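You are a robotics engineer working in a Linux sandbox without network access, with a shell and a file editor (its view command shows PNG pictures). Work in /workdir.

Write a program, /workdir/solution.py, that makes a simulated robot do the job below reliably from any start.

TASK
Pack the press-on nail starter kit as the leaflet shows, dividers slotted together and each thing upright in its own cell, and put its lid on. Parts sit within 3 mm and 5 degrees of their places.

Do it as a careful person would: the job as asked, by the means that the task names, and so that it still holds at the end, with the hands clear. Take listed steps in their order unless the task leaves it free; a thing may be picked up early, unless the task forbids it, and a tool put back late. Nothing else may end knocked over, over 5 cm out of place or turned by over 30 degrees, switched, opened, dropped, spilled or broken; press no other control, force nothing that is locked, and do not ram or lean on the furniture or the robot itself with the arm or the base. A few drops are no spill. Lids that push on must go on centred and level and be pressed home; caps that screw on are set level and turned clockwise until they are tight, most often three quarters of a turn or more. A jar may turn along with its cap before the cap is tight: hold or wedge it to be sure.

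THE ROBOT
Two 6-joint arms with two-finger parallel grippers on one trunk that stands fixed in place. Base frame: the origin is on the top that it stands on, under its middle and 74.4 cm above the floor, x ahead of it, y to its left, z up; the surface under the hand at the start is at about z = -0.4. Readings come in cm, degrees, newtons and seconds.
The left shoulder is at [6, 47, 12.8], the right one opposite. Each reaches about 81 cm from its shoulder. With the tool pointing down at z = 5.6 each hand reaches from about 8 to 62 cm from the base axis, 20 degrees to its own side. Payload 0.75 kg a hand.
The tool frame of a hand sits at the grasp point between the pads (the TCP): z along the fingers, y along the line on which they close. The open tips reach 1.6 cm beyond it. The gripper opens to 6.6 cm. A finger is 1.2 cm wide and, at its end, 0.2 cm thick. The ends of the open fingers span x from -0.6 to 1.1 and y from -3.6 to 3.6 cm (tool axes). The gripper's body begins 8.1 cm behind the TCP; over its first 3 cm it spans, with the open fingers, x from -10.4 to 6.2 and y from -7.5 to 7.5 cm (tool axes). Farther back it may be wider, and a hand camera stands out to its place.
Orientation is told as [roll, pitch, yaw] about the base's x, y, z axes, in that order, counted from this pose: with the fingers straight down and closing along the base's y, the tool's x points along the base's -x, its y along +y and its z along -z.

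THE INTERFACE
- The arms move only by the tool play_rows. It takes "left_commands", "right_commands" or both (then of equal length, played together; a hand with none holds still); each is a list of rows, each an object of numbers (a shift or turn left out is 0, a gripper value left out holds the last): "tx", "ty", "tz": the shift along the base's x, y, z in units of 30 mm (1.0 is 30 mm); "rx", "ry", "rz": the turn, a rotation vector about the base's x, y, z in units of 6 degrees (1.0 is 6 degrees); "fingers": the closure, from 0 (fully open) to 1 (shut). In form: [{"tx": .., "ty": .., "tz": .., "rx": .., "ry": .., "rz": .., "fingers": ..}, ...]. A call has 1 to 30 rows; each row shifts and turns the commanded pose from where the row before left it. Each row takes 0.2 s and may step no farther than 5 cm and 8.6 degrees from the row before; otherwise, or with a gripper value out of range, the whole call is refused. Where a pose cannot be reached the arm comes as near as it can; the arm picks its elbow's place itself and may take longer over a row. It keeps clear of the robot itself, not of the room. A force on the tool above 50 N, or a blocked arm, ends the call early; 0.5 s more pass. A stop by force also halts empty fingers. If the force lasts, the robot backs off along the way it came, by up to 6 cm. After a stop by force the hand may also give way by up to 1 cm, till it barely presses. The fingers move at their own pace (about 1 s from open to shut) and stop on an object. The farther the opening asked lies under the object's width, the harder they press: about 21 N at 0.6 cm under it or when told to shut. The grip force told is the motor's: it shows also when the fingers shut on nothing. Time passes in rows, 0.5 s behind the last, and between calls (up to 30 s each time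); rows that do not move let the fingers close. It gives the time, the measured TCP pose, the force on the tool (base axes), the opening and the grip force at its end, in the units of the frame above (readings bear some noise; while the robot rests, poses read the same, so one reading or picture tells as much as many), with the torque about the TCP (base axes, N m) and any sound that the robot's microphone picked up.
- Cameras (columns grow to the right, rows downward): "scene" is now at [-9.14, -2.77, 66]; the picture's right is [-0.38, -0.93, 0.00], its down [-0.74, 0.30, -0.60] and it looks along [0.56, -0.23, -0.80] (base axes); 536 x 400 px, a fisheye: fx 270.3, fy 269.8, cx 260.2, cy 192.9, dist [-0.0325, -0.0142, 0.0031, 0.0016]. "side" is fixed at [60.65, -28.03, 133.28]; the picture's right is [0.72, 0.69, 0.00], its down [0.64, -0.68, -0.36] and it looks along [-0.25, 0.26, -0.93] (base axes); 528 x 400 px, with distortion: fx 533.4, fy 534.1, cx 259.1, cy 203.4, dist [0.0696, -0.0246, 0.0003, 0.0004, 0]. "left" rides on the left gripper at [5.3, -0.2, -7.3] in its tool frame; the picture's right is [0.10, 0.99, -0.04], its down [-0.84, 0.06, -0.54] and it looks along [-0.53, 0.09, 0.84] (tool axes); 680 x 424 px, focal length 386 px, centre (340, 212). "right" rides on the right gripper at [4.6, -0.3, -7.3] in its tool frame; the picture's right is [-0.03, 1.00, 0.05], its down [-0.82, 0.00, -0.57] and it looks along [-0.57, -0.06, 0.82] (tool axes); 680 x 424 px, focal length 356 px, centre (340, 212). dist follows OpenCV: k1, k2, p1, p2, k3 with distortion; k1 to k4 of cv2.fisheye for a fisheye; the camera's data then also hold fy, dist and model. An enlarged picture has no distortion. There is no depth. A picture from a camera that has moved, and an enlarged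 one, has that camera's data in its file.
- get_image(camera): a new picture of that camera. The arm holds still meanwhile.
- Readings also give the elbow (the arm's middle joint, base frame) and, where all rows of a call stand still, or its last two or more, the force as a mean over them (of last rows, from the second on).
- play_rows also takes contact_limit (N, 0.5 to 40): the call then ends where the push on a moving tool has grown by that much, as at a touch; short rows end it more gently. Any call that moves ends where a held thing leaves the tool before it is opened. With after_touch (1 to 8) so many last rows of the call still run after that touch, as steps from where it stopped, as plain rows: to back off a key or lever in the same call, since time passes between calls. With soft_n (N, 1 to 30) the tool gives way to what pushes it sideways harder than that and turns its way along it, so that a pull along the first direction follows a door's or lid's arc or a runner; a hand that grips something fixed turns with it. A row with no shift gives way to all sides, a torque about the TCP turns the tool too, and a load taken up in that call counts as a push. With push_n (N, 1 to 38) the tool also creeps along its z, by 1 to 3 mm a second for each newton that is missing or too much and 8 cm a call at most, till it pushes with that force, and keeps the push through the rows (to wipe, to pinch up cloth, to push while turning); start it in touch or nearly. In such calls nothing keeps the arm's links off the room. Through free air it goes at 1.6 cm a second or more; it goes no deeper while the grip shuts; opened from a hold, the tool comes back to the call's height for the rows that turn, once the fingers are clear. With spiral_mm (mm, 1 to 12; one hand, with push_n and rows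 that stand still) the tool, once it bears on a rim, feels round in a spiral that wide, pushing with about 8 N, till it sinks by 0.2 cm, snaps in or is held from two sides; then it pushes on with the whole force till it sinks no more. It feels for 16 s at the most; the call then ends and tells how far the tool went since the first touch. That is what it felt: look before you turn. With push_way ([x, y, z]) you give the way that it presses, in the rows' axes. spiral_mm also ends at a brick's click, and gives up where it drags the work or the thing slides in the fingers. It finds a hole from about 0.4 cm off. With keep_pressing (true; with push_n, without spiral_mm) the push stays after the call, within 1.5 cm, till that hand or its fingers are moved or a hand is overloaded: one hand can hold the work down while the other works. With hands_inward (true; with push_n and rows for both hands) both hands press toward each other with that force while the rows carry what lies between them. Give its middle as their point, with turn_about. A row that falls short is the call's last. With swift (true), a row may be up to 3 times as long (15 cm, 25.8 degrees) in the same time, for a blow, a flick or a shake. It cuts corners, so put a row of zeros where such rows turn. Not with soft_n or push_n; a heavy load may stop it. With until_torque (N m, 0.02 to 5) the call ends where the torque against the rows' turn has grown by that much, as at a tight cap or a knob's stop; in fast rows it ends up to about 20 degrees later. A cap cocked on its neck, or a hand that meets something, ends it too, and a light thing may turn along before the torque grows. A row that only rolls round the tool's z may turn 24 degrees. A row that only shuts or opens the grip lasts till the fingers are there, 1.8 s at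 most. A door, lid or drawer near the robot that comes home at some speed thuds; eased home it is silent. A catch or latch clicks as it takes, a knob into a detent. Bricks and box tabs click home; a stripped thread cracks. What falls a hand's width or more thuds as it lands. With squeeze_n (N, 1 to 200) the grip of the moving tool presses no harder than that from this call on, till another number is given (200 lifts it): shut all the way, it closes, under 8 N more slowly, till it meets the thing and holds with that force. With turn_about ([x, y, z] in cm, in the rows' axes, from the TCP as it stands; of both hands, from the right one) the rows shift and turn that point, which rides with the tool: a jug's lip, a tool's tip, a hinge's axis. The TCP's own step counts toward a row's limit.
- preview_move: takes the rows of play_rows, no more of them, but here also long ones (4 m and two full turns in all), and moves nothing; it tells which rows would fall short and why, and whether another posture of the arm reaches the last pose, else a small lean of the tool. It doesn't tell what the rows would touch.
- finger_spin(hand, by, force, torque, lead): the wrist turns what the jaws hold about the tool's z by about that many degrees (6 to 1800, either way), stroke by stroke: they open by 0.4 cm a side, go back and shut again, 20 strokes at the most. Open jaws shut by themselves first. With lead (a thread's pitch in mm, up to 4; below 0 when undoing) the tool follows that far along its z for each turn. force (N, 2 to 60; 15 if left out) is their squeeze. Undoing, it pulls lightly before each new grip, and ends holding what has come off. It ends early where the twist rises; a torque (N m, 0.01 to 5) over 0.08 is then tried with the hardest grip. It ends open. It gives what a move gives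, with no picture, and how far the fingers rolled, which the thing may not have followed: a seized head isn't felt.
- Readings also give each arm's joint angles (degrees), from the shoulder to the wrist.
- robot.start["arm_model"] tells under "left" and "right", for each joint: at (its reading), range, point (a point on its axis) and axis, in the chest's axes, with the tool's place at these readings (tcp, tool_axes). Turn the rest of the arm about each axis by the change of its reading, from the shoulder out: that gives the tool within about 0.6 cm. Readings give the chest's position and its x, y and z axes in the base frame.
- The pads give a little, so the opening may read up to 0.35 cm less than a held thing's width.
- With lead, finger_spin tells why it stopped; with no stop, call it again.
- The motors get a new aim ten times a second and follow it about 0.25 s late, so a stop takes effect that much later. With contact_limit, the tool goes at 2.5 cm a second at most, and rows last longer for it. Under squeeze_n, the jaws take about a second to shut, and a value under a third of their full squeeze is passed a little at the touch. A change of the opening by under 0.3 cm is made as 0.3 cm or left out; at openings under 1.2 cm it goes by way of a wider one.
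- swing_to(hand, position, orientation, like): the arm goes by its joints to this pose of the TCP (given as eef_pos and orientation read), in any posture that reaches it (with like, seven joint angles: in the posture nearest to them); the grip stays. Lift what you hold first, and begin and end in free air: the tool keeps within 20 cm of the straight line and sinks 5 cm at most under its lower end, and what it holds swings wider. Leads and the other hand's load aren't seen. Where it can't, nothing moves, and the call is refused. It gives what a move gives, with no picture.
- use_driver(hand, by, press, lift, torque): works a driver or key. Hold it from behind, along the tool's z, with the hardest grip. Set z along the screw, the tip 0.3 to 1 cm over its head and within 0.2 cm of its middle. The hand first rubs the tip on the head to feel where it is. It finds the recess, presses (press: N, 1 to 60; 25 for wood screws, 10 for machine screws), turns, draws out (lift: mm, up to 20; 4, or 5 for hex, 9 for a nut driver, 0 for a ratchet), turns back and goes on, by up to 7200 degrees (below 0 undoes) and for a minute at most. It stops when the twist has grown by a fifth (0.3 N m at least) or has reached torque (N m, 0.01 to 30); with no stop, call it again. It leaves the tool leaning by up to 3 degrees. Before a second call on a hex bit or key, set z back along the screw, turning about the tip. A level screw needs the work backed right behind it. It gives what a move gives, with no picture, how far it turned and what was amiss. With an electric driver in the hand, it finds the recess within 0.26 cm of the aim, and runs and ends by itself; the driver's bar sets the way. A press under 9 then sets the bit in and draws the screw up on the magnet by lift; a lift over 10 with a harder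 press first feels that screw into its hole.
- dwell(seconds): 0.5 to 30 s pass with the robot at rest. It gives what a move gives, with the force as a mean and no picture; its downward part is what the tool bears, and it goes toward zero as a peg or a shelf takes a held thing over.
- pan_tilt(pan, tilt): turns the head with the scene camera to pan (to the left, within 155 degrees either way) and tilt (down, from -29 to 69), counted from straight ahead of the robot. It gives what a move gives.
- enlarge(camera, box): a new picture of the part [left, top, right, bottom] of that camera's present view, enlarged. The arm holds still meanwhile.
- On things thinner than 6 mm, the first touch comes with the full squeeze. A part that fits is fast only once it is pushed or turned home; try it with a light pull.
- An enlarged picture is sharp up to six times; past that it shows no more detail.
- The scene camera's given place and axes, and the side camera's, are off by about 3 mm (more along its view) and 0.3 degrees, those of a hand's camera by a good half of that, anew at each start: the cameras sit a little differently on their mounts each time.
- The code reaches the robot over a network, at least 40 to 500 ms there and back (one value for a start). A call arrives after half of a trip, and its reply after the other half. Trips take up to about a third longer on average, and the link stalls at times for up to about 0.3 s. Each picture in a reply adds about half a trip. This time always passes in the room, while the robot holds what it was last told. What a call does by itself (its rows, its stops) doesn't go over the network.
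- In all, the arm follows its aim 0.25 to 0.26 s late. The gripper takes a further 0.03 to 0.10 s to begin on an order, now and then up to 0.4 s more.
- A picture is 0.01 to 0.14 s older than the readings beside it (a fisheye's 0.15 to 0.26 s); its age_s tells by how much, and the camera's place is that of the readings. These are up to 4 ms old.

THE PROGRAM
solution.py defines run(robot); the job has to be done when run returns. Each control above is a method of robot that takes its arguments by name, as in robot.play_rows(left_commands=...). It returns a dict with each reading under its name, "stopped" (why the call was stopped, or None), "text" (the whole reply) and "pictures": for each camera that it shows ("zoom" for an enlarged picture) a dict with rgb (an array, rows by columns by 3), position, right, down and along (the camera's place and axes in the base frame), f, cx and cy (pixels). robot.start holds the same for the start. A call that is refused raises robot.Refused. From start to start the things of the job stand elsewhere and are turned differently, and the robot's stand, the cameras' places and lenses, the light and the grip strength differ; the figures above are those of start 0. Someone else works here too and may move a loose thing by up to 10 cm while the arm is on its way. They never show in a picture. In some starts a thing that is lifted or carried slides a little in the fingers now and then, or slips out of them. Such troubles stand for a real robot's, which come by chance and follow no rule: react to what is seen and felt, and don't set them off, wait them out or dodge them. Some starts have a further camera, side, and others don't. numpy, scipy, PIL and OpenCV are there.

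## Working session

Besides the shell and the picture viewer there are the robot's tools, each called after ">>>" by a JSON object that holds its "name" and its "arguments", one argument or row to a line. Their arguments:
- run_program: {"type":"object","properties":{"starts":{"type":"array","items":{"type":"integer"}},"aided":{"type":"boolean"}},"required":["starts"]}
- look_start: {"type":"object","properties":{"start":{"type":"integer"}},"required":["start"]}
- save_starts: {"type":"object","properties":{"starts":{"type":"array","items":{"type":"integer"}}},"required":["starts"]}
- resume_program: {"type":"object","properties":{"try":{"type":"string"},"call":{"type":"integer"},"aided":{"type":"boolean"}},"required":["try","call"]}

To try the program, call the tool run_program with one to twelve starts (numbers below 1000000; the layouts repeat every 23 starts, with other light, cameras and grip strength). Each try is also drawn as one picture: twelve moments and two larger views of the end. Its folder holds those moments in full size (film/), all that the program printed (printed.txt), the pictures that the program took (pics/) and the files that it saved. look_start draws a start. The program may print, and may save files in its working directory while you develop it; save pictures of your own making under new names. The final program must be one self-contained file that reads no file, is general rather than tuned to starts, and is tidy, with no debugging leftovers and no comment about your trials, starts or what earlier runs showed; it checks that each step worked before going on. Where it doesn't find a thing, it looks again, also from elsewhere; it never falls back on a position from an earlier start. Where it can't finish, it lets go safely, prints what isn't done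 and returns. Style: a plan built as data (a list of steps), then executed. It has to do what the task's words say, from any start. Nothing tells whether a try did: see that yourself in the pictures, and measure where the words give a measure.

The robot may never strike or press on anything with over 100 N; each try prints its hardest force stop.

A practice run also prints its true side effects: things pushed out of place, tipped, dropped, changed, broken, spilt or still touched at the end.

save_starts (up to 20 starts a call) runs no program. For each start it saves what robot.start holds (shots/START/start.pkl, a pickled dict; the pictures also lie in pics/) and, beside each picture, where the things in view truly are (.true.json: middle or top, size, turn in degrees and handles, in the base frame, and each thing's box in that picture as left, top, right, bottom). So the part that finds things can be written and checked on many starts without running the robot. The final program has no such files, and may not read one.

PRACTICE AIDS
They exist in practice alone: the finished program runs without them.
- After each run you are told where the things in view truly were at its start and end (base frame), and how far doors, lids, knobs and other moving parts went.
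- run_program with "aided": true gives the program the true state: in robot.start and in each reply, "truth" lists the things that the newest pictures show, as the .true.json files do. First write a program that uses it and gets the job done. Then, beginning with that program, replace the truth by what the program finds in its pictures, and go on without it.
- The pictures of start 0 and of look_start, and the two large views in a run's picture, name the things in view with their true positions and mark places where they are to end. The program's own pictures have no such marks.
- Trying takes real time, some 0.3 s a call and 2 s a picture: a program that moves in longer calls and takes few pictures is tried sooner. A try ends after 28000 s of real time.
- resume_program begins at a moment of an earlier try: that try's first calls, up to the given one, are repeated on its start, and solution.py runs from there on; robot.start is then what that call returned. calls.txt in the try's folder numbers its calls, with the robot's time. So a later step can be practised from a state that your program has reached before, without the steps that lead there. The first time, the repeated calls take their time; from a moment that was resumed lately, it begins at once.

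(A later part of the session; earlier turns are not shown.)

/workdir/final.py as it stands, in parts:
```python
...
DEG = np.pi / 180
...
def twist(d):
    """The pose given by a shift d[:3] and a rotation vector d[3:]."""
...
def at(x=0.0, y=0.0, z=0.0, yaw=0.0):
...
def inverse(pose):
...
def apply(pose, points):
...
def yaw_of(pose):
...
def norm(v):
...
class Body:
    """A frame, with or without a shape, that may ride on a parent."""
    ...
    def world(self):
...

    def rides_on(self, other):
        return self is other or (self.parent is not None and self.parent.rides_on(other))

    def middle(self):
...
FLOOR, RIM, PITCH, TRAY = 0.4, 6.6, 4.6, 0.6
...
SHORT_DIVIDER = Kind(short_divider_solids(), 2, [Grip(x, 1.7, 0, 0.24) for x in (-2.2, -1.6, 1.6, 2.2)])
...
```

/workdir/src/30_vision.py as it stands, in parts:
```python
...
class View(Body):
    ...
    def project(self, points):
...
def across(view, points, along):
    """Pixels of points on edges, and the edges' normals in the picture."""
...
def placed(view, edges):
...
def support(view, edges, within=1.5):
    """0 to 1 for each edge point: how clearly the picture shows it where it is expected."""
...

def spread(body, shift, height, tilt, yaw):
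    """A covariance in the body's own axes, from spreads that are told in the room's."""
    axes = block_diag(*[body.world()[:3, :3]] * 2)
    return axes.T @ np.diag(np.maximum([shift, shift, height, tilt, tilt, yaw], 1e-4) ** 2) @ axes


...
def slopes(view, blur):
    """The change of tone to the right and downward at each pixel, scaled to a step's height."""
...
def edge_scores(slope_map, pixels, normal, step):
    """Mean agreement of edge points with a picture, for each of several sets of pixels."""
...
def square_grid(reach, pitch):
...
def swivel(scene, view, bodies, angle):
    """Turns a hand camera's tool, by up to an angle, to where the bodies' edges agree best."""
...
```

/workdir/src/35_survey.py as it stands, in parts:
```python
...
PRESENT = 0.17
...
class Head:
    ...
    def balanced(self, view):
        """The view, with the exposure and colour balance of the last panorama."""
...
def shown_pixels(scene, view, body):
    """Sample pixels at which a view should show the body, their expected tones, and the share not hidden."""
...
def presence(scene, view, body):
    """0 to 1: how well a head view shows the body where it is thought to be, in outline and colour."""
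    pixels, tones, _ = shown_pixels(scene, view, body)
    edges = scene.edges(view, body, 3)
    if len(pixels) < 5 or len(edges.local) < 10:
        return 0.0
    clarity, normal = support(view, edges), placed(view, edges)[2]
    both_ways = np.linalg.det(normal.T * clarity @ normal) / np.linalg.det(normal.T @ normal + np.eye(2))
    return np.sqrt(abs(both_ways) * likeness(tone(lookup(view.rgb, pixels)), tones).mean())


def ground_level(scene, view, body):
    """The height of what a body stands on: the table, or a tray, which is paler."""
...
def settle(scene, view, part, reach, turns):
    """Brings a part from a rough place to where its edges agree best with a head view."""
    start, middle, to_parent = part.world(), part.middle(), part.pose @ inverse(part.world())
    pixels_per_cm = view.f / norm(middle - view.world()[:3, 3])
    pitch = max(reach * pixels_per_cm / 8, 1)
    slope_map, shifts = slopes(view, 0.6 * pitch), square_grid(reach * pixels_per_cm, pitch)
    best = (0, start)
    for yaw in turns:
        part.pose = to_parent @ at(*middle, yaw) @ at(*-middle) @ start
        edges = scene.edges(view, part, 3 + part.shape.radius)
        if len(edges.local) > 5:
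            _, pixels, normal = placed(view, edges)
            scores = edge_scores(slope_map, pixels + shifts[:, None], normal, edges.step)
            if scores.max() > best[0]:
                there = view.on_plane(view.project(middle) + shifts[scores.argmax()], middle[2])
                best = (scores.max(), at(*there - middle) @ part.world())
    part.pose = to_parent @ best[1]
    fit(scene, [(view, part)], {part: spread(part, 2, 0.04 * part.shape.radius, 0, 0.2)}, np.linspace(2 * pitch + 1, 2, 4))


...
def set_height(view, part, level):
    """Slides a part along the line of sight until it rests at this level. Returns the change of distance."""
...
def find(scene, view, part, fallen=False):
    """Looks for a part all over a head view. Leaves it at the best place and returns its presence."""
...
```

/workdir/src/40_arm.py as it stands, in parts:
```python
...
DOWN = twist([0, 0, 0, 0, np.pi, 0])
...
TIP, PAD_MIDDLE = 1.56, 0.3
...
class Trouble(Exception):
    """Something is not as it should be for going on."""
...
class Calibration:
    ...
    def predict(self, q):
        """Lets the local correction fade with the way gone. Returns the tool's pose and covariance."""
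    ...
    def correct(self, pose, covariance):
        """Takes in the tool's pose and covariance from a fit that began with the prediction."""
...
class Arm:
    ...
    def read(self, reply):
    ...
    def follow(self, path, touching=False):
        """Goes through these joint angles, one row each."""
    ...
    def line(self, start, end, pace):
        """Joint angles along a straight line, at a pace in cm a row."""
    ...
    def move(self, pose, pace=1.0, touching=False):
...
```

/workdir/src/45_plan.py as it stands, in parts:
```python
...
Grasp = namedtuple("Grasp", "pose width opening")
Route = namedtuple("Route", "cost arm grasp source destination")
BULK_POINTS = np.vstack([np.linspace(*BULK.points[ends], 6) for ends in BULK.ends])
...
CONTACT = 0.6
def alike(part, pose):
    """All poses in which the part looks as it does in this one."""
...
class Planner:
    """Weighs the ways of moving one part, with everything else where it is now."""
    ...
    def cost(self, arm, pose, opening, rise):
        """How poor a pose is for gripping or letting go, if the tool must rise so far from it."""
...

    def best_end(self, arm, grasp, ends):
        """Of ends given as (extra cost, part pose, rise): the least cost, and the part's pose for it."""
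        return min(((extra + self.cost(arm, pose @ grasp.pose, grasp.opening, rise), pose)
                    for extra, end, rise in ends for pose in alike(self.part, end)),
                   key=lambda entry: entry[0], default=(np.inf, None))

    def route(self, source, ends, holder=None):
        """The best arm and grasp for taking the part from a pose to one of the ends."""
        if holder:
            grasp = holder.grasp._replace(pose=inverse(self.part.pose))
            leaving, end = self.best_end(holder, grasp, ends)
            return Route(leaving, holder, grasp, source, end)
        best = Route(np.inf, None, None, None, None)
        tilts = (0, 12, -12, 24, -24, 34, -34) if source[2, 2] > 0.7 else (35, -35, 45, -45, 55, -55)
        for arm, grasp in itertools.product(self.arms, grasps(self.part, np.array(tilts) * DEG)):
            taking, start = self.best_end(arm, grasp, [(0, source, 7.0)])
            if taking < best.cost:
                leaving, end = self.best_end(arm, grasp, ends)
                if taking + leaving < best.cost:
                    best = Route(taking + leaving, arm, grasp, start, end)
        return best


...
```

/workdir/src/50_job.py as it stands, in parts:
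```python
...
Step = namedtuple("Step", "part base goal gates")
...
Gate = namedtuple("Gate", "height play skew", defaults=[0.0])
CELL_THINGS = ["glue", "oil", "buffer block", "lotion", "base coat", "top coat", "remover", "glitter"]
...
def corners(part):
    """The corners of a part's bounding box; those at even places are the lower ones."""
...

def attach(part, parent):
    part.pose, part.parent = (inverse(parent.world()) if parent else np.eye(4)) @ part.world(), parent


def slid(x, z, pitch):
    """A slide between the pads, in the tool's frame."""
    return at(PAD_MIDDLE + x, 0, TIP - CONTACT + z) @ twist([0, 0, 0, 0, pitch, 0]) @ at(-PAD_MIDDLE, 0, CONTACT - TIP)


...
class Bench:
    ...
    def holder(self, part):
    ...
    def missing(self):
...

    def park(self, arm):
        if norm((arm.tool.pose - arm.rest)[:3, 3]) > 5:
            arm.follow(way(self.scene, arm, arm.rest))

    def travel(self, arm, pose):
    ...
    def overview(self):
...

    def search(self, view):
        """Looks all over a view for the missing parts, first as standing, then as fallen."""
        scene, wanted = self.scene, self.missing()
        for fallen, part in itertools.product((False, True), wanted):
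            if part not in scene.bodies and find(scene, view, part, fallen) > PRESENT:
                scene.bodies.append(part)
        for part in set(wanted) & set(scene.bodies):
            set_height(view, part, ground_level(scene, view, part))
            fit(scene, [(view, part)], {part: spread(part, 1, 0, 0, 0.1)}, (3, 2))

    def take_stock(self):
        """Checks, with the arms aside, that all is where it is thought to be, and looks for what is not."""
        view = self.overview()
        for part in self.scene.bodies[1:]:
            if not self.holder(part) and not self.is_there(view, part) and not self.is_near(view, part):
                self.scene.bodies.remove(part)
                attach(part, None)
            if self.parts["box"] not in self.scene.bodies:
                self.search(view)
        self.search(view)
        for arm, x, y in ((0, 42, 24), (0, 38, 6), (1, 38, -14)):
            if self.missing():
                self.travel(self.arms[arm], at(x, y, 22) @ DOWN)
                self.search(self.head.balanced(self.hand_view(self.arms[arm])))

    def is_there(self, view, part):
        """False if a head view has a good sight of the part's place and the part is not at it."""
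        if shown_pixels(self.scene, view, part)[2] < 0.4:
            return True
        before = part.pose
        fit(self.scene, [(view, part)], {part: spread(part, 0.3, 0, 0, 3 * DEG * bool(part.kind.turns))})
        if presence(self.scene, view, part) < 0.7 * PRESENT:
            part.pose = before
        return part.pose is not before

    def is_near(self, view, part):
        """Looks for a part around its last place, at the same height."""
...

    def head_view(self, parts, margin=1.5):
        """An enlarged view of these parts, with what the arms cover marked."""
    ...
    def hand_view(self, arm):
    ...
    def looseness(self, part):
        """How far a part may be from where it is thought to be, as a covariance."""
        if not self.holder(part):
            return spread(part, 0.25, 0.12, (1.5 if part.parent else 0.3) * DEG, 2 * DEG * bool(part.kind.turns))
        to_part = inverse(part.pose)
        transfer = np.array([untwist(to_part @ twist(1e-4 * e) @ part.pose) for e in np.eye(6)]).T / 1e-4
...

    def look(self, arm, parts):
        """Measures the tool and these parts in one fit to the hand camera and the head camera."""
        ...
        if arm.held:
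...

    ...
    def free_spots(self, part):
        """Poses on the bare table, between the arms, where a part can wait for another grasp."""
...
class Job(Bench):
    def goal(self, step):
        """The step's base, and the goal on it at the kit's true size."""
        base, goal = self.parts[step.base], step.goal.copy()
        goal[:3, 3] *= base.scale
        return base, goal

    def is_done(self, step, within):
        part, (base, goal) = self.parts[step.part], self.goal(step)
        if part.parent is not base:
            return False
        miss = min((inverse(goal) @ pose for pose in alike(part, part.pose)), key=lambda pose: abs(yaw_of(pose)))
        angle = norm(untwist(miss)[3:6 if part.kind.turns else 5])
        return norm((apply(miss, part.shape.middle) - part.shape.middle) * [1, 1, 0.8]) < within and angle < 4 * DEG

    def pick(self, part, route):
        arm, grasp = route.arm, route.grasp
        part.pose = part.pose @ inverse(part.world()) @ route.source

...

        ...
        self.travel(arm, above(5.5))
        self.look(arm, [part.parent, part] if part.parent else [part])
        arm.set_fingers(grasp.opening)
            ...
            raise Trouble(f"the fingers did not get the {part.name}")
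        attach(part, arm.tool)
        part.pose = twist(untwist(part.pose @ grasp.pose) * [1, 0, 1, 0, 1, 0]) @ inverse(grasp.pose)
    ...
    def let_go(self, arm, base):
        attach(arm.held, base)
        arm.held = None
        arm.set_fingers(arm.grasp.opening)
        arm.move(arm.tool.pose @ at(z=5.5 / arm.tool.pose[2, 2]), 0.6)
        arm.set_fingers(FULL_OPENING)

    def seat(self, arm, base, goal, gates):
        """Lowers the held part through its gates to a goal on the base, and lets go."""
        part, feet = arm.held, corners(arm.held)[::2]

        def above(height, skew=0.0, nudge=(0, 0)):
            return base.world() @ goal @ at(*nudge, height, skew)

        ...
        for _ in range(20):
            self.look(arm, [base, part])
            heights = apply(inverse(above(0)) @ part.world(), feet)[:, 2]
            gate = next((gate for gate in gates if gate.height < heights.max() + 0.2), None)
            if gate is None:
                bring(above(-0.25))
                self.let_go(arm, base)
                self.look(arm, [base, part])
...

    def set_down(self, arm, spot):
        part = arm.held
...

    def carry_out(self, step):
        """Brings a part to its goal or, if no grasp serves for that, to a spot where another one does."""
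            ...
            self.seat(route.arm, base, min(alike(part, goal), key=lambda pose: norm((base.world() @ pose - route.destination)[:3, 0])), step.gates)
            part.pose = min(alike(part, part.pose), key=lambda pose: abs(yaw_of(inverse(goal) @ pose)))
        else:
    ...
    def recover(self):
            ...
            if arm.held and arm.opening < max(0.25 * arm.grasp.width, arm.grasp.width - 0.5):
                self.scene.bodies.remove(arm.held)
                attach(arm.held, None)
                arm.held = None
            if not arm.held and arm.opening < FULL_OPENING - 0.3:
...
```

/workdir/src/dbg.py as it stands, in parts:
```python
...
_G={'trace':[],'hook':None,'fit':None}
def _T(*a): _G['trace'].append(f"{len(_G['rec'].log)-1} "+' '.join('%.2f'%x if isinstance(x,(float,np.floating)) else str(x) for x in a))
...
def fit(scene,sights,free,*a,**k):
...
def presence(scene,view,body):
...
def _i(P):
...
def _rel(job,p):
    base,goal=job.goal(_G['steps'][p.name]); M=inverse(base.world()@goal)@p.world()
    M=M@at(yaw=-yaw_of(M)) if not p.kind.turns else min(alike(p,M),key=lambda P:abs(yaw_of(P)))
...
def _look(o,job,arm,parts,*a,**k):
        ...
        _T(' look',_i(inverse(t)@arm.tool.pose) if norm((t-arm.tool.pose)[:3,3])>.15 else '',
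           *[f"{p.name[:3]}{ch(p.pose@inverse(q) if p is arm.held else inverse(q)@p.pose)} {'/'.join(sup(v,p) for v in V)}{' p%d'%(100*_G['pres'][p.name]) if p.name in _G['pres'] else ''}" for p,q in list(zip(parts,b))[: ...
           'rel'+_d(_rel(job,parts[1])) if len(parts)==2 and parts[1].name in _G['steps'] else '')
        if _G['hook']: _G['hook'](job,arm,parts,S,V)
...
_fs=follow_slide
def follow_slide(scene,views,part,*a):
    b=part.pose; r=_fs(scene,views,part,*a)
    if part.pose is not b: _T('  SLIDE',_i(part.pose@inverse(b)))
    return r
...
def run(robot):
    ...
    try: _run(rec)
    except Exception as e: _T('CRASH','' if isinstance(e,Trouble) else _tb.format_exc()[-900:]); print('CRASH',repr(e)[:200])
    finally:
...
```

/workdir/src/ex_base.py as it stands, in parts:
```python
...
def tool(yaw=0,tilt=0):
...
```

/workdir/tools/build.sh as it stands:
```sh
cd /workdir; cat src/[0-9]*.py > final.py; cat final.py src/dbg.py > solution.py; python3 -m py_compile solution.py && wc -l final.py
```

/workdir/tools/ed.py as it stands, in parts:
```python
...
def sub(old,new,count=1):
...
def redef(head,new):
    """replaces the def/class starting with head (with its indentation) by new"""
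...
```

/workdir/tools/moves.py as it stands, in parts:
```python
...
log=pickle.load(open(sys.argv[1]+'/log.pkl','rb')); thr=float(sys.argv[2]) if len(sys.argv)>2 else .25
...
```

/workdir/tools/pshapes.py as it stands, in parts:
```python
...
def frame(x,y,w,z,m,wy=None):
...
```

View /workdir/pics/m.png

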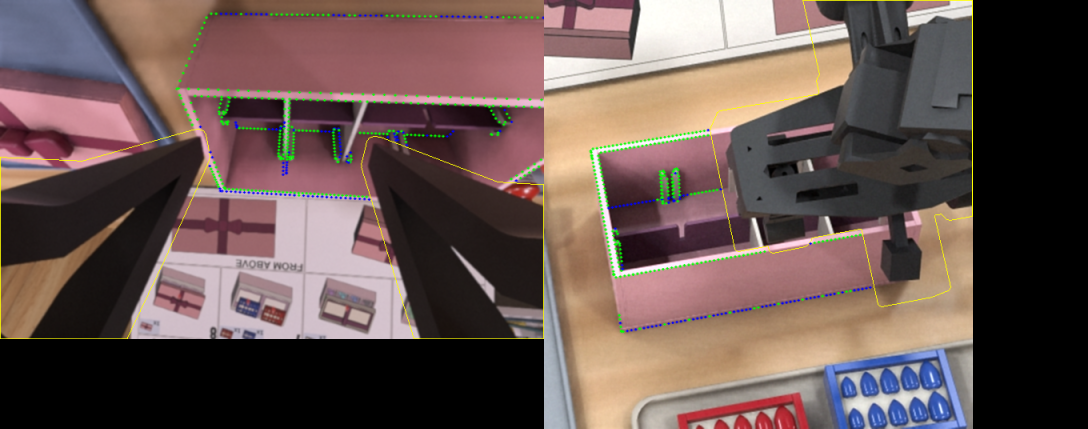

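```bash
cd /workdir && cat > tools/e3.py <<'E'
from ed import *
redef('def slid(','')
redef('def follow_slide(','''
def follow_slide(scene, views, part, frame, angle):
    """Slides a part in the x-z plane of a frame, and turns it about the y axis, if the views clearly ask for it."""
    pitches = np.unique(square_grid(angle, 0.16 / part.shape.radius))
    shifts = np.insert(square_grid(1.8, 0.15), 1, 0, axis=1)
    poses = [frame @ twist([0, 0, 0, 0, pitch, 0]) @ inverse(frame) @ part.world() for pitch in pitches]
    shifts, scores = shifts @ frame[:3, :3].T, np.zeros((len(poses), len(shifts)))
    for view in views:
        edges = scene.edges(view, part, 4 + part.shape.radius / 2)
        slope_map = slopes(view, 0.06 * view.f / norm(part.middle() - view.world()[:3, 3]))
        for k, pose in enumerate(poses if len(edges.local) else []):
            points = apply(pose, edges.local)
            normal = across(view, points, edges.along @ pose[:3, :3].T)[1]
            scores[k] += edge_scores(slope_map, view.project(points + shifts[:, None]), normal, edges.step) * len(points)
    k, j = np.unravel_index(scores.argmax(), scores.shape)
    if scores[k, j] > 3 + 1.1 * scores[np.abs(pitches) * part.shape.radius < 0.25][:, norm(shifts) < 0.25].max():
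        part.place(at(*shifts[j]) @ poses[k])
''')
sub('''    def rides_on(self''','''    def place(self, world):
        self.pose = inverse(self.parent.world()) @ world if self.parent else world

    def attach(self, parent):
        world, self.parent = self.world(), parent
        self.place(world)

    def rides_on(self''')
redef('def attach(','')
sub("attach(part, None)","part.attach(None)"); sub("attach(part, arm.tool)","part.attach(arm.tool)"); sub("attach(arm.held, base)","arm.held.attach(base)")
sub('''    start, middle, to_parent = part.world(), part.middle(), part.pose @ inverse(part.world())
''','''    start, middle = part.world(), part.middle()
''')
sub("        part.pose = to_parent @ at(*middle, yaw) @ at(*-middle) @ start","        part.place(at(*middle, yaw) @ at(*-middle) @ start)")
sub("    part.pose = to_parent @ best[1]","    part.place(best[1])")
sub("        part.pose = part.pose @ inverse(part.world()) @ route.source","        part.place(route.source)")
redef('    def search(self','''
    def search(self, view, least=PRESENT):
        """Looks all over a view for the missing parts, first as standing, then as fallen."""
        scene, wanted = self.scene, self.missing()
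        for fallen, part in itertools.product((False, True), wanted):
            if part not in scene.bodies and find(scene, view, part, fallen) > least:
                scene.bodies.append(part)
        for part in wanted:
            if part in scene.bodies:
                set_height(view, part, scene.table if part.name == "box" else ground_level(scene, view, part))
                fit(scene, [(view, part)], {part: spread(part, 1, 0, 0, 0.1)}, (3, 2))

    def lose(self, part):
        self.scene.bodies.remove(part)
        part.attach(None)
''')
redef('    def take_stock(self','''
    def take_stock(self):
        """Checks, with the arms aside, that all is where it is thought to be, and looks for what is not."""
        view, box = self.overview(), self.parts["box"]
        for part in self.scene.bodies[1:]:
            if not part.parent and not self.locate(view, part):
                self.lose(part)
        self.search(view, 1.8 * PRESENT)
        for arm, x, y in ((0, 42, 24), (0, 38, 6), (1, 38, -14)):
            if self.missing():
                self.travel(self.arms[arm], at(x, y, 22) @ DOWN)
                self.search(self.head.balanced(self.hand_view(self.arms[arm])), 1.8 * PRESENT)
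        self.search(view)
        view = self.head_view([box], 3)
        packed = [part for part in self.scene.bodies if part.rides_on(box) and "divider" not in part.name]
        fit(self.scene, [(view, part) for part in packed], {part: self.looseness(part) for part in packed})
''')
redef('    def is_near(self','')
redef('    def is_there(self','''
    def locate(self, view, part):
        """Follows a standing part to its place nearby. False if a head view has a good sight of it not being there."""
        scene, turns = self.scene, bool(part.kind.turns)
        if shown_pixels(scene, view, part)[2] < 0.4:
            return True
        found = [(PRESENT * (0.8 + 0.06 * part.shape.radius), part.pose)]
        fit(scene, [(view, part)], {part: spread(part, 0.3, 0, 0, 3 * DEG * turns)})
        found.append((presence(scene, view, part), part.pose))
        if found[1][0] < 0.4:
            settle(scene, view, part, 1.5, np.arange(-10, 11, 2) * DEG if turns else [0])
            found.append((presence(scene, view, part) - 0.05, part.pose))
        part.pose = max(found, key=lambda entry: entry[0])[1]
        return part.pose is not found[0][1]
''')
sub('''        if not self.holder(part):
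            return spread(part, 0.25, 0.12, (1.5 if part.parent else 0.3) * DEG, 2 * DEG * bool(part.kind.turns))
''','''        if part.parent in self.scene.bodies and part.name not in CELL_THINGS:
            return spread(part, 0.05, 0.12, 1.5 * DEG, 1 * DEG)
        if not self.holder(part):
            return spread(part, 0.25, 0.03 if part.parent else 0.12, 0.3 * DEG, 2 * DEG * bool(part.kind.turns))
''')
redef('    def look(self','''
    def look(self, arm, parts, rival=None):
        """Measures the tool and these parts in one fit to the hand camera and the head camera.

        A rival is another pose that the last of the parts may have.
        """
        scene, head, hand = self.scene, self.head_view(parts), self.hand_view(arm)
        standing, last = [part for part in parts if part is not arm.held], parts[-1]
        for part in standing:
            if not part.parent and not self.locate(head, part):
                raise Trouble(f"the {part.name} is not where it was")
        arm.tool.pose, covariance = arm.calibration.predict(arm.q)
        before = {body: body.pose for body in [arm.tool, *parts]}
        if covariance[3:, 3:].trace() > (1.5 * DEG) ** 2:
            swivel(scene, hand, standing, 8 * DEG)
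        elif last is arm.held:
            follow_slide(scene, (hand, head), last, arm.tool.pose @ at(PAD_MIDDLE, 0, TIP - CONTACT), 25 * DEG)
        elif parts == [last]:
            level = at(*last.middle()) @ twist([0, 0, 0, np.pi / 2, 0, 0])
            follow_slide(scene, (hand, head), last, level, 6 * DEG * bool(last.kind.turns))
        free = {arm.tool: covariance} | {part: self.looseness(part) for part in parts}
        sights = list(itertools.product((hand, head), parts))
        fitted = fit(scene, sights, free, (12, 10, 8, 5, 3, 2), {arm.tool: before[arm.tool]})
        if rival is not None:
            first = (1.15 * clarity(scene, (hand, head), [last]), last.pose)
            last.pose = rival
            fit(scene, [(hand, last), (head, last)], {last: free[last]})
            last.pose = max(first, (clarity(scene, (hand, head), [last]), last.pose), key=lambda entry: entry[0])[1]
        if clarity(scene, [hand], standing) < 0.25:
            for body in free:
                body.pose = before[body]
            raise Trouble(f"the hand camera does not show the {standing[0].name}")
        arm.calibration.correct(arm.tool.pose, fitted[arm.tool])
''')
sub('''def spread(body''','''def clarity(scene, views, bodies):
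    """The mean support of these bodies' edges in these views; middling if none is in sight."""
    return np.mean(np.hstack([0.4] * 5 + [support(view, scene.edges(view, body), 2) for view in views for body in bodies]))


def spread(body''')
sub('''    clarity, normal = support(view, edges), placed(view, edges)[2]
    both_ways = np.linalg.det(normal.T * clarity @ normal)''','''    weight, normal = support(view, edges), placed(view, edges)[2]
    both_ways = np.linalg.det(normal.T * weight @ normal)''')
sub('''        arm.move(arm.tool.pose @ at(z=5.5 / arm.tool.pose[2, 2]), 0.6)
''','''        free = arm.tool.pose @ at(z=6 / arm.tool.pose[2, 2])
        aside = free @ at(y=2.5 * np.sign((arm.linkage.shoulder - free[:3, 3]) @ free[:3, 1]))
        arm.follow(arm.line(arm.tool.pose, free, 0.6) + arm.line(free, aside, 1.0))
''')
sub('''                self.look(arm, [base, part])
                return
''','''                released, part.pose = part.pose, goal
                self.look(arm, [*supports, part], released)
                return
''')
sub("            self.look(arm, [base, part])","            self.look(arm, [*supports, part])")
sub('''        part, feet = arm.held, corners(arm.held)[::2]
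''','''        part, feet, supports = arm.held, corners(arm.held)[::2], self.stack(base)
''')
sub("            return base.world() @ goal @ at(*nudge","            return Body(goal, parent=base).world() @ at(*nudge")
sub("[part.parent, part] if part.parent else [part]","self.stack(part)")
sub('''    def park(self''','''    def stack(self, part):
        """The part and those that it stands on, from the bottom up."""
        return [*self.stack(part.parent), part] if part else []

    def park(self''')
redef('    def set_down(self','')
redef('    def carry_out(self','''
    def waiting_places(self, step):
        """Steps that leave the part where it can be grasped anew, each with its cost."""
        part = self.parts[step.part]
        places = [(9 if "divider" in part.name else 3, Step(step.part, None, spot, [Gate(0.5, (0.2, 0.2))]))
                  for spot in self.free_spots(part)]
        if part.kind is SHORT_DIVIDER:
            taken = [other.pose[0, 3] for other in self.scene.bodies if other.kind is part.kind and other.parent]
            places += [(2, step._replace(goal=at(x, 0, FLOOR, 90 * DEG)))
                       for x in (-PITCH, PITCH) if all(abs(x - other) > 2 for other in taken)]
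        return places

    def carry_out(self, step):
        """Brings a part to its goal or, if no grasp serves for that, to a place where another one does."""
        part = self.parts[step.part]
        for name in (step.part, step.base):
            if self.parts[name] in self.missing():
                raise Trouble(f"the {name} is not in sight")

        def end(extra, step):
            return End(extra, Body(*self.goal(step)).world(), step.gates[0].height + 2, step)

        planner = Planner(self.scene, self.arms, part)
        ends = [end(0, step)]
        if planner.route(part.world(), ends, self.holder(part)).cost > 7:
            ends += [end(extra + planner.route(end(0, wait).pose, ends).cost, wait)
                     for extra, wait in self.waiting_places(step)]
        route = planner.route(part.world(), ends, self.holder(part))
        if route.cost == np.inf:
            raise Trouble(f"no arm can bring the {part.name} to its place")
        goal, _, base = self.goal(route.end.step)
        turned_goal = inverse(base.world()) @ route.destination if base else route.destination
        if not self.holder(part):
            self.pick(part, route)
        self.seat(route.arm, base, turned_goal, route.end.step.gates)
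        part.pose = min(alike(part, part.pose), key=lambda pose: abs(yaw_of(inverse(goal) @ pose)))
''')
redef('    def goal(self','''
    def goal(self, step):
        """A step's goal at the kit's true size, as a frame that rides on its base."""
        goal = Body(step.goal.copy(), parent=self.parts.get(step.base))
        goal.pose[:3, 3] *= goal.parent.scale if goal.parent else 1
        return goal
''')
sub('''        part, (base, goal) = self.parts[step.part], self.goal(step)
        if part.parent is not base:
            return False
        miss = min((inverse(goal) @ pose for pose in alike(part, part.pose)), key=lambda pose: abs(yaw_of(pose)))
''','''        part, goal = self.parts[step.part], self.goal(step)
        if part.parent is not goal.parent:
            return False
        miss = inverse(goal.pose) @ part.pose
''')
sub("Body(*self.goal(step)).world()","self.goal(step).world()")
sub('''        goal, _, base = self.goal(route.end.step)
        turned_goal = inverse(base.world()) @ route.destination if base else route.destination
''','''        goal = self.goal(route.end.step)
        goal.place(route.destination)
''')
sub("self.seat(route.arm, base, turned_goal, route","self.seat(route.arm, goal, route")
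sub("abs(yaw_of(inverse(goal) @ pose))","abs(yaw_of(inverse(step.goal) @ pose))")
sub("    def seat(self, arm, base, goal, gates):","    def seat(self, arm, goal, gates):")
sub("to a goal on the base, and","to a goal, and")
sub("self.stack(base)","self.stack(goal.parent)")
sub("Body(goal, parent=base).world()","goal.world()")
sub("self.let_go(arm, base)","self.let_go(arm, goal.parent)")
sub("released, part.pose = part.pose, goal\n","released, part.pose = part.pose, goal.pose\n")
sub('''                self.scene.bodies.remove(arm.held)
                attach(arm.held, None)
''','''                self.lose(arm.held)
''')
sub('''Route = namedtuple("Route", "cost arm grasp source destination")''','''# A pose to leave a part in, at an extra cost, coming down by some rise.
End = namedtuple("End", "extra pose rise step")
Route = namedtuple("Route", "cost arm grasp source destination end", defaults=[None] * 5)''')
redef('    def best_end(self','''
    def best_end(self, arm, grasp, ends):
        """The least cost of a grasp at any of the ends, with the part's pose and the end for it."""
        return min(((end.extra + self.cost(arm, pose @ grasp.pose, grasp.opening, end.rise), pose, end)
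                    for end in ends if end.extra < np.inf for pose in alike(self.part, end.pose)),
                   key=lambda entry: entry[0])
''')
sub('''            leaving, end = self.best_end(holder, grasp, ends)
            return Route(leaving, holder, grasp, source, end)''','''            leaving, *end = self.best_end(holder, grasp, ends)
            return Route(leaving, holder, grasp, source, *end)''')
sub("Route(np.inf, None, None, None, None)","Route(np.inf)")
sub("taking, start = self.best_end(arm, grasp, [(0, source, 7.0)])","taking, start, _ = self.best_end(arm, grasp, [End(0, source, 7.0, None)])")
sub("leaving, end = self.best_end(arm, grasp, ends)","leaving, *end = self.best_end(arm, grasp, ends)")
sub("grasp, start, end)","grasp, start, *end)")
s=open('/workdir/src/dbg.py').read()
s=s.replace("base,goal=job.goal(_G['steps'][p.name]); M=inverse(base.world()@goal)@p.world()","M=inverse(job.goal(_G['steps'][p.name]).world())@p.world()")
s=s.replace("list(zip(parts,b))[:2]","list(zip(parts,b))[-3:]").replace("_rel(job,parts[1])) if len(parts)==2 and parts[1].name in","_rel(job,parts[-1])) if len(parts)>=2 and parts[-1].name in")
s=s.replace("_T('  SLIDE',_i(part.pose@inverse(b)))","_T('  SLIDE',_i(inverse(b)@part.pose))")
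open('/workdir/src/dbg.py','w').write(s)
E
cd tools; python3 e3.py; cd ..; sh tools/build.sh; sed -i 's/^Job.is_done=.*//' tools/dry.py; python3 tools/dry.py runs/007_start4 | cut -c1-200 | head -14
```

```text
1639 final.py
wall 38 cpu 44
runs/007_start4 sim s 708.8000000000001

long divider left 2.45 tilt 24 (25 22 yaw 96 bend 129) (38 -4 yaw 91 bend 53)
short divider 1 left 7.55 tilt 24 (33 23 yaw 96 bend 88) (37 -3 yaw 1 bend 46)
short divider 1 right 0.20 tilt 0 (36 -3 yaw 1 bend 53) (36 -8 yaw 1 bend 66)
short divider 2 left 7.87 tilt 24 (31 11 yaw -76 bend 103) (40 -3 yaw 1 bend 38)
short divider 2 right 0.20 tilt 0 (36 -3 yaw 1 bend 53) (36 -12 yaw 1 bend 77)
short divider 3 left 5.37 tilt 24 (34 15 yaw 95 bend 69) (40 -3 yaw 1 bend 38)
glue left 3.77 tilt 12 (46 12 yaw 75 bend 57) (40 -1 yaw 91 bend 42)
oil left 2.43 tilt 24 (38 10 yaw -0 bend 83) (40 -5 yaw -44 bend 47)
buffer block left 3.03 tilt 0 (38 19 yaw -40 bend 86) (13 -0 yaw -0 bend 72)
buffer block right 0.00 tilt 0 (13 -0 yaw -0 bend 72) (41 -10 yaw 1 bend 60)
lotion left 4.35 tilt 0 (45 29 yaw 1 bend 85) (13 -0 yaw -0 bend 72)
```

>>> {"name": "run_program", "arguments": {
  "starts": [2,3,4,7],
  "aided": true
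}}

```text
start 2: the program ran to its end; ended at 513 s after 387 calls; force stops 0; side effects: kit glue is still touched; picture: runs/013_start2/film.png
truly, at the start (base frame, cm): starter kit box middle [34.3, -2.4, 2.7], turned -77.0 degrees; long divider middle [16.8, 17.9, 1.7], turned 102.0 degrees; short divider middle [22.1, 14.6, 1.7], turned 102.0 degrees; upper tier middle [30.1, -32.3, 1.7], turned 106.0 degrees; short divider middle [24.1, 26.7, 1.7], turned -78.0 degrees; short divider middle [26.5, 15.5, 1.7], turned 102.0 degrees; bow lid middle [43.1, -26.6, 2.0], turned -86.0 degrees; mini glue bottle middle [39.3, 15.3, 2.8], turned -78.0 degrees; mini oil bottle middle [31.6, 25.3, 2.8], turned -73.0 degrees; mini buffer block middle [33.9, 13.5, 2.8], turned -84.0 degrees; mini lotion bottle middle [35.5, 33.2, 2.8], turned -78.0 degrees; base coat bottle middle [37.0, 19.7, 2.8], turned 137.0 degrees; top coat bottle middle [29.1, 31.8, 2.8], turned -78.0 degrees; mini remover bottle middle [30.2, 20.1, 2.8], turned -7.0 degrees; glitter vial middle [48.7, 28.0, 2.2], turned 113.0 degrees; nail case middle [19.6, -1.7, 1.1], turned 101.0 degrees
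truly, at the end (base frame, cm): starter kit box middle [34.6, -1.2, 2.7], turned -76.0 degrees; long divider middle [34.7, -1.2, 1.5], turned 103.0 degrees; short divider middle [35.7, -5.5, 1.5], turned 14.0 degrees; upper tier middle [30.1, -32.3, 1.7], turned 106.0 degrees; short divider middle [33.7, 3.0, 1.5], turned -166.0 degrees; short divider middle [34.7, -1.3, 1.5], turned -167.0 degrees; bow lid middle [43.1, -26.6, 2.0], turned -86.0 degrees; mini glue bottle middle [25.1, 45.2, 25.8], turned -77.0 degrees; mini oil bottle middle [31.6, 25.3, 2.8], turned -73.0 degrees; mini buffer block middle [33.9, 13.5, 2.8], turned -84.0 degrees; mini lotion bottle middle [35.5, 33.2, 2.8], turned -78.0 degrees; base coat bottle middle [37.0, 19.7, 2.8], turned 137.0 degrees; top coat bottle middle [29.1, 31.8, 2.8], turned -78.0 degrees; mini remover bottle middle [30.2, 20.1, 2.8], turned -7.0 degrees; glitter vial middle [48.7, 28.0, 2.2], turned 113.0 degrees; nail case middle [19.6, -1.7, 1.1], turned 101.0 degrees
CRASH Trouble('no arm can bring the glue to its place')
wall 759 cpu 64

start 3: the program ran to its end; ended at 507 s after 464 calls; force stops 0; side effects: the hand isn't clear of kit short; picture: runs/013_start3/film.png
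truly, at the start (base frame, cm): starter kit box middle [30.6, -0.8, 2.7], turned -94.0 degrees; long divider middle [21.1, 21.7, 1.7], turned -94.0 degrees; short divider middle [25.2, 17.3, 1.7], turned -94.0 degrees; upper tier middle [36.6, -29.0, 1.7], turned 93.0 degrees; short divider middle [30.3, 28.1, 1.7], turned -94.0 degrees; short divider middle [30.3, 18.8, 1.7], turned 72.0 degrees; bow lid middle [23.9, -30.8, 2.0], turned 87.0 degrees; mini glue bottle middle [41.6, 13.4, 2.8], turned -94.0 degrees; mini oil bottle middle [37.9, 19.6, 2.8], turned 179.0 degrees; mini buffer block middle [34.2, 24.1, 2.8], turned 98.0 degrees; mini lotion bottle middle [42.7, 31.2, 2.8], turned -94.0 degrees; base coat bottle middle [51.1, 23.2, 2.2], turned 44.0 degrees; top coat bottle middle [36.4, 31.6, 2.8], turned -94.0 degrees; mini remover bottle middle [42.3, 25.3, 2.8], turned -94.0 degrees; glitter vial middle [36.5, 13.5, 2.8], turned -51.0 degrees; nail case middle [18.1, 3.0, 1.1], turned -87.0 degrees
truly, at the end (base frame, cm): starter kit box middle [31.0, -1.3, 2.7], turned -103.0 degrees; long divider middle [31.0, -1.3, 1.5], turned -103.0 degrees; short divider middle [30.1, -5.5, 1.5], turned 167.0 degrees; upper tier middle [36.6, -29.0, 1.7], turned 93.0 degrees; short divider middle [31.0, -1.3, 1.5], turned 167.0 degrees; short divider middle [31.9, 2.9, 1.5], turned -12.0 degrees; bow lid middle [23.9, -30.8, 2.0], turned 87.0 degrees; mini glue bottle middle [35.1, 4.1, 2.6], turned 122.0 degrees; mini oil bottle middle [37.9, 19.6, 2.8], turned 179.0 degrees; mini buffer block middle [38.4, 27.1, 2.8], turned 97.0 degrees; mini lotion bottle middle [42.7, 31.2, 2.8], turned -94.0 degrees; base coat bottle middle [51.1, 23.2, 2.2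], turned 44.0 degrees; top coat bottle middle [36.4, 31.6, 2.8], turned -94.0 degrees; mini remover bottle middle [42.3, 25.2, 2.8], turned -94.0 degrees; glitter vial middle [36.5, 13.5, 2.8], turned -51.0 degrees; nail case middle [18.1, 3.0, 1.1], turned -87.0 degrees
CRASH Trouble('the fingers did not get the glue')
wall 762 cpu 55

start 4: the program ran to its end; ended at 366 s after 259 calls; force stops 0; side effects: kit short is still touched; picture: runs/013_start4/film.png
truly, at the start (base frame, cm): starter kit box middle [38.6, -7.6, 2.2], turned -89.0 degrees; long divider middle [25.4, 18.1, 1.2], turned 96.0 degrees; short divider middle [31.1, 12.6, 1.2], turned 104.0 degrees; upper tier middle [49.2, -32.8, 1.2], turned 107.0 degrees; short divider middle [33.0, 24.2, 1.2], turned -84.0 degrees; short divider middle [34.1, 13.0, 1.2], turned 96.0 degrees; bow lid middle [36.3, -38.7, 1.5], turned 92.0 degrees; mini glue bottle middle [46.7, 11.3, 2.3], turned -84.0 degrees; mini oil bottle middle [38.3, 9.7, 2.3], turned -176.0 degrees; mini buffer block middle [38.2, 19.2, 2.3], turned 51.0 degrees; mini lotion bottle middle [44.9, 29.3, 2.3], turned -84.0 degrees; base coat bottle middle [58.0, 20.2, 1.7], turned -176.0 degrees; top coat bottle middle [38.5, 28.7, 2.3], turned -84.0 degrees; mini remover bottle middle [45.5, 23.3, 2.3], turned -84.0 degrees; glitter vial middle [47.1, 17.2, 2.3], turned 93.0 degrees; nail case middle [24.5, -13.4, 0.6], turned 74.0 degrees
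truly, at the end (base frame, cm): starter kit box middle [39.0, -7.6, 2.2], turned -87.0 degrees; long divider middle [39.0, -7.6, 1.0], turned 93.0 degrees; short divider middle [39.3, -11.9, 1.0], turned -178.0 degrees; upper tier middle [49.2, -32.8, 1.2], turned 107.0 degrees; short divider middle [39.1, -7.5, 1.0], turned -177.0 degrees; short divider middle [38.6, -3.0, 7.4], turned -158.0 degrees; bow lid middle [36.3, -38.7, 1.5], turned 92.0 degrees; mini glue bottle middle [46.6, 11.3, 2.3], turned -84.0 degrees; mini oil bottle middle [38.2, 9.7, 2.3], turned -176.0 degrees; mini buffer block middle [38.2, 19.2, 2.3], turned 51.0 degrees; mini lotion bottle middle [44.8, 29.3, 2.3], turned -84.0 degrees; base coat bottle middle [58.0, 20.2, 1.7], turned -176.0 degrees; top coat bottle middle [38.5, 28.7, 2.3], turned -84.0 degrees; mini remover bottle middle [45.4, 23.3, 2.3], turned -84.0 degrees; glitter vial middle [47.0, 17.2, 2.3], turned 93.0 degrees; nail case middle [24.5, -13.4, 0.6], turned 74.0 degrees
CRASH LinAlgError('Singular matrix')
wall 537 cpu 45

start 7: the program ran to its end; ended at 836 s after 743 calls; force stops 0; side effects: kit glue is still touched; picture: runs/013_start7/film.png
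truly, at the start (base frame, cm): starter kit box middle [34.1, 4.7, 2.4], turned -93.0 degrees; long divider middle [22.9, 27.4, 1.4], turned 87.0 degrees; short divider middle [27.6, 22.7, 1.4], turned 95.0 degrees; upper tier middle [41.4, -20.9, 1.3], turned 84.0 degrees; short divider middle [31.0, 33.8, 1.4], turned -91.0 degrees; short divider middle [32.2, 22.4, 1.4], turned 84.0 degrees; bow lid middle [26.4, -21.4, 1.7], turned 88.0 degrees; mini glue bottle middle [40.8, 19.8, 2.5], turned -90.0 degrees; mini oil bottle middle [36.9, 31.5, 2.5], turned -91.0 degrees; mini buffer block middle [36.6, 19.4, 2.5], turned 89.0 degrees; mini lotion bottle middle [43.5, 37.4, 2.5], turned -91.0 degrees; base coat bottle middle [43.2, 30.6, 2.5], turned -67.0 degrees; top coat bottle middle [37.1, 37.5, 2.5], turned -91.0 degrees; mini remover bottle middle [38.2, 23.9, 2.5], turned -56.0 degrees; glitter vial middle [53.1, 27.6, 1.9], turned 72.0 degrees; nail case middle [21.4, 10.7, 0.8], turned 92.0 degrees
truly, at the end (base frame, cm): starter kit box middle [35.0, 3.5, 2.4], turned -95.0 degrees; long divider middle [35.1, 3.5, 1.2], turned 85.0 degrees; short divider middle [34.7, -0.9, 1.2], turned -5.0 degrees; upper tier middle [41.4, -20.9, 1.3], turned 84.0 degrees; short divider middle [35.0, 3.4, 1.2], turned 175.0 degrees; short divider middle [35.5, 7.8, 1.2], turned -5.0 degrees; bow lid middle [26.4, -21.4, 1.7], turned 88.0 degrees; mini glue bottle middle [12.2, 10.2, 2.1], turned -99.0 degrees; mini oil bottle middle [36.9, 31.5, 2.5], turned -91.0 degrees; mini buffer block middle [36.6, 19.4, 2.5], turned 89.0 degrees; mini lotion bottle middle [43.5, 37.4, 2.5], turned -91.0 degrees; base coat bottle middle [43.2, 30.6, 2.5], turned -67.0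 degrees; top coat bottle middle [37.1, 37.5, 2.5], turned -91.0 degrees; mini remover bottle middle [38.2, 23.9, 2.5], turned -56.0 degrees; glitter vial middle [53.1, 27.6, 1.9], turned 72.0 degrees; nail case middle [21.4, 10.7, 0.8], turned 92.0 degrees
CRASH Trouble('the glue does not go in')
wall 1248 cpu 68
```

```bash
cd /workdir && for s in 2 3 4 7; do echo "== $s"; awk '/STEP glue/{exit} 1' runs/013_start$s/trace.txt | grep -E "TROUBLE|STOCK|SLIDE|STOP|SOUND" | cut -c1-150 | head -8; done; tail -12 runs/013_start4/trace.txt | cut -c1-150; for s in 2 7; do echo "== $s"; awk '/STEP glue/{f=1} f' runs/013_start$s/trace.txt | cut -c1-150 | head -16; done
```

```text
== 2
86 STOCK missing [] moved [] lon[0 0 0|0 0 0]p0
235 STOCK missing [] moved [] sho[0 0 0|0 0 0]p0 sho[0 0 0|0 0 0]p0 sho[0 0 0|1 0 0]p0
== 3
84 STOCK missing [] moved [] lon[0 0 0|0 0 0]p0
197 STOCK missing [] moved [('buffer block', [38.4, 26.7, 2.6], 1.0)] sho[0 0 0|0 0 0]p0 sho[0 0 0|0 0 0]p0 sho[0 0 0|1 0 0]p0
== 4
85 STOCK missing [] moved [] lon[0 0 0|0 0 0]p0
== 7
84 STOCK missing [] moved [] lon[0 0 0|0 0 0]p0
197 STOCK missing [] moved [] sho[0 0 0|1 0 0]p0 sho[1 -1 -1|-1 0 0]p0 sho[0 0 0|0 0 0]p0
  File "solution.py", line 1012, in follow
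    self.motors.learn(before, self.q)
    ~~~~~~~~~~~~~~~~~^^^^^^^^^^^^^^^^
  File "solution.py", line 967, in learn
    gain = self.covariance @ model[use].T @ np.linalg.inv(expected[np.ix_(use, use)])
                                            ~~~~~~~~~~~~~^^^^^^^^^^^^^^^^^^^^^^^^^^^^
    ainv = _umath_linalg.inv(a, signature=signature)
    raise LinAlgError("Singular matrix")
numpy.linalg.LinAlgError: Singular matrix

== 2
235 STEP glue
235 pick left 0.81 tilt 0 (40 15 yaw -0 bend 77) (36 5 yaw 13 bend 59)
238  look  glu 57/63 p43 
243   grip 1.22
246  look  glu 31/60 
249   SLIDE [4 0 8|0 -22 0]
249  look  box 55/70 p57 glu[14 0 -5|0 -23 0] 33/23 rel[-0.3 7.9 80.9|23.3 -0.2 -0.0]
253   SLIDE [6 0 -17|0 -22 0]
253  look  box 42/70 p58 glu[4 0 18|0 -22 0] 18/9 rel[-1.2 6.4 31.8|22.0 0.4 0.1]
256   SLIDE [10 0 3|0 -22 0]
256  look [0 2 1|0 0 0] box 60/70 p60 glu[16 0 0|0 -21 0] 21/12 rel[-4.7 3.9 44.4|20.7 0.0 0.1]
267   align 11 [-12 18 23|-2 -3 0]
270  look  box[-9 -1 0|0 0 1] 69/71 p59 glu[1 1 2|0 0 0] 13/18 rel[-7.4 -14.6 33.6|2.4 -1.4 -0.0]
273   SLIDE [10 0 7|0 -19 0]
273  look  box 68/72 p60 glu[17 -1 -4|0 -19 0] 21/37 rel[-10.2 3.9 65.3|21.9 -1.1 -0.3]
276  look  box 77/72 p59 glu 22/13 rel[-14.8 -15.0 78.9|5.1 -0.8 -0.0]
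== 7
197 STEP glue
197 pick left 0.60 tilt 0 (41 19 yaw 0 bend 80) (37 10 yaw -4 bend 68)
200  look  glu 66/72 p52 
205   grip 1.18
208  look  glu 44/69 
211  look  box 61/73 p57 glu[0 0 1|0 -4 0] 19/29 rel[-1.5 3.1 70.5|4.1 0.2 0.0]
215  look  box 53/73 p57 glu[0 0 0|0 -2 0] 47/17 rel[1.1 0.6 50.7|1.6 0.2 0.0]
219  look  box 50/74 p57 glu 49/20 rel[0.2 0.1 20.9|-0.0 0.2 -0.0]
223  look  box 53/75 p57 glu 42/26 rel[1.5 0.9 -0.6|0.4 -0.2 -0.0]
224   letgo
229  look  box 57/75 p59 glu[-5 -3 0|0 0 0] 24/43 rel[2.7 -4.8 -0.1|0.0 0.0 0.0]
229 STEP glue
229 pick left 0.61 tilt 0 (37 9 yaw -4 bend 69) (37 10 yaw -4 bend 68)
232  look  box 55/74 p58 glu 33/39 rel[2.7 -4.8 -0.1|0.0 0.0 0.0]
237   grip 1.18
240   SLIDE [1 0 16|0 13 0]
```

```bash
cd /workdir && cat >> src/dbg.py <<'E'
_TN={'starter kit box':'box','bow lid':'lid','mini glue bottle':'glue','mini oil bottle':'oil','mini buffer block':'buffer block','mini lotion bottle':'lotion','base coat bottle':'base coat','top coat bottle':'top coat','mini remover bottle':'remover','glitter vial':'glitter','nail case':'red case'}
def _true(job,p):
    L=[t for n,k,r in _G['rec'].log[-2:] for t in r.get('truth',[])]
    B=[t for t in L if t['name']=='starter kit box']; Q=[t for t in L if p.name.startswith(_TN.get(t['name'],t['name'])) or (t['name']=='nail case' and 'case' in p.name)]
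    if not B or not Q: return ''
    b=B[-1]; q=min(Q,key=lambda t:norm(t['centre']-p.middle()))
    want=apply(inverse(job.parts['box'].world())@job.goal(_G['steps'][p.name]).world(),p.shape.middle)
    G=inverse(job.parts['box'].world())@job.goal(_G['steps'][p.name]).world()
    d=(apply(inverse(at(*b['centre'][:2],b['foot_top_z'][0],b['yaw']*DEG)),q['centre'])-want)@G[:3,:3]
    return 'T[%.0f %.0f %.0f|%d]'%(*np.rint(d*10)+0.0,q.get('tilt',0))
E
sed -i "s/'rel'+_d(_rel(job,parts\[-1\])) if/'rel'+_i(_rel(job,parts[-1]))+_true(job,parts[-1]) if/; s/_tb.format_exc()\[-900:\]/' < '.join(f'{f.name}:{f.lineno}' for f in _tb.extract_tb(e.__traceback__)[::-1][:8])+repr(e)/" src/dbg.py; python3 tools/moves.py runs/013_start7 .1 205 230 | grep -E "glue|box"; python3 tools/replay.py runs/013_start7 208,211,229 0.8
```

```text
207 ni glue bottle [40.7, 19.9, 6.5] -90.0 tilt 0 [3.9, 9.1]
210 ni glue bottle [37.2, 10.4, 9.4] -95.0 tilt 1 [6.8, 12.0]
214 ni glue bottle [37.0, 10.1, 7.5] -95.0 tilt 5 [4.8, 10.2]
218 ni glue bottle [37.0, 10.2, 4.5] -95.0 tilt 7 [1.8, 7.3]
222 ni glue bottle [37.1, 10.0, 2.4] -95.0 tilt 7 [-0.4, 5.2]
228 ni glue bottle [36.8, 10.0, 2.3] -94.0 tilt 0 [-0.3, 4.9]
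written
```

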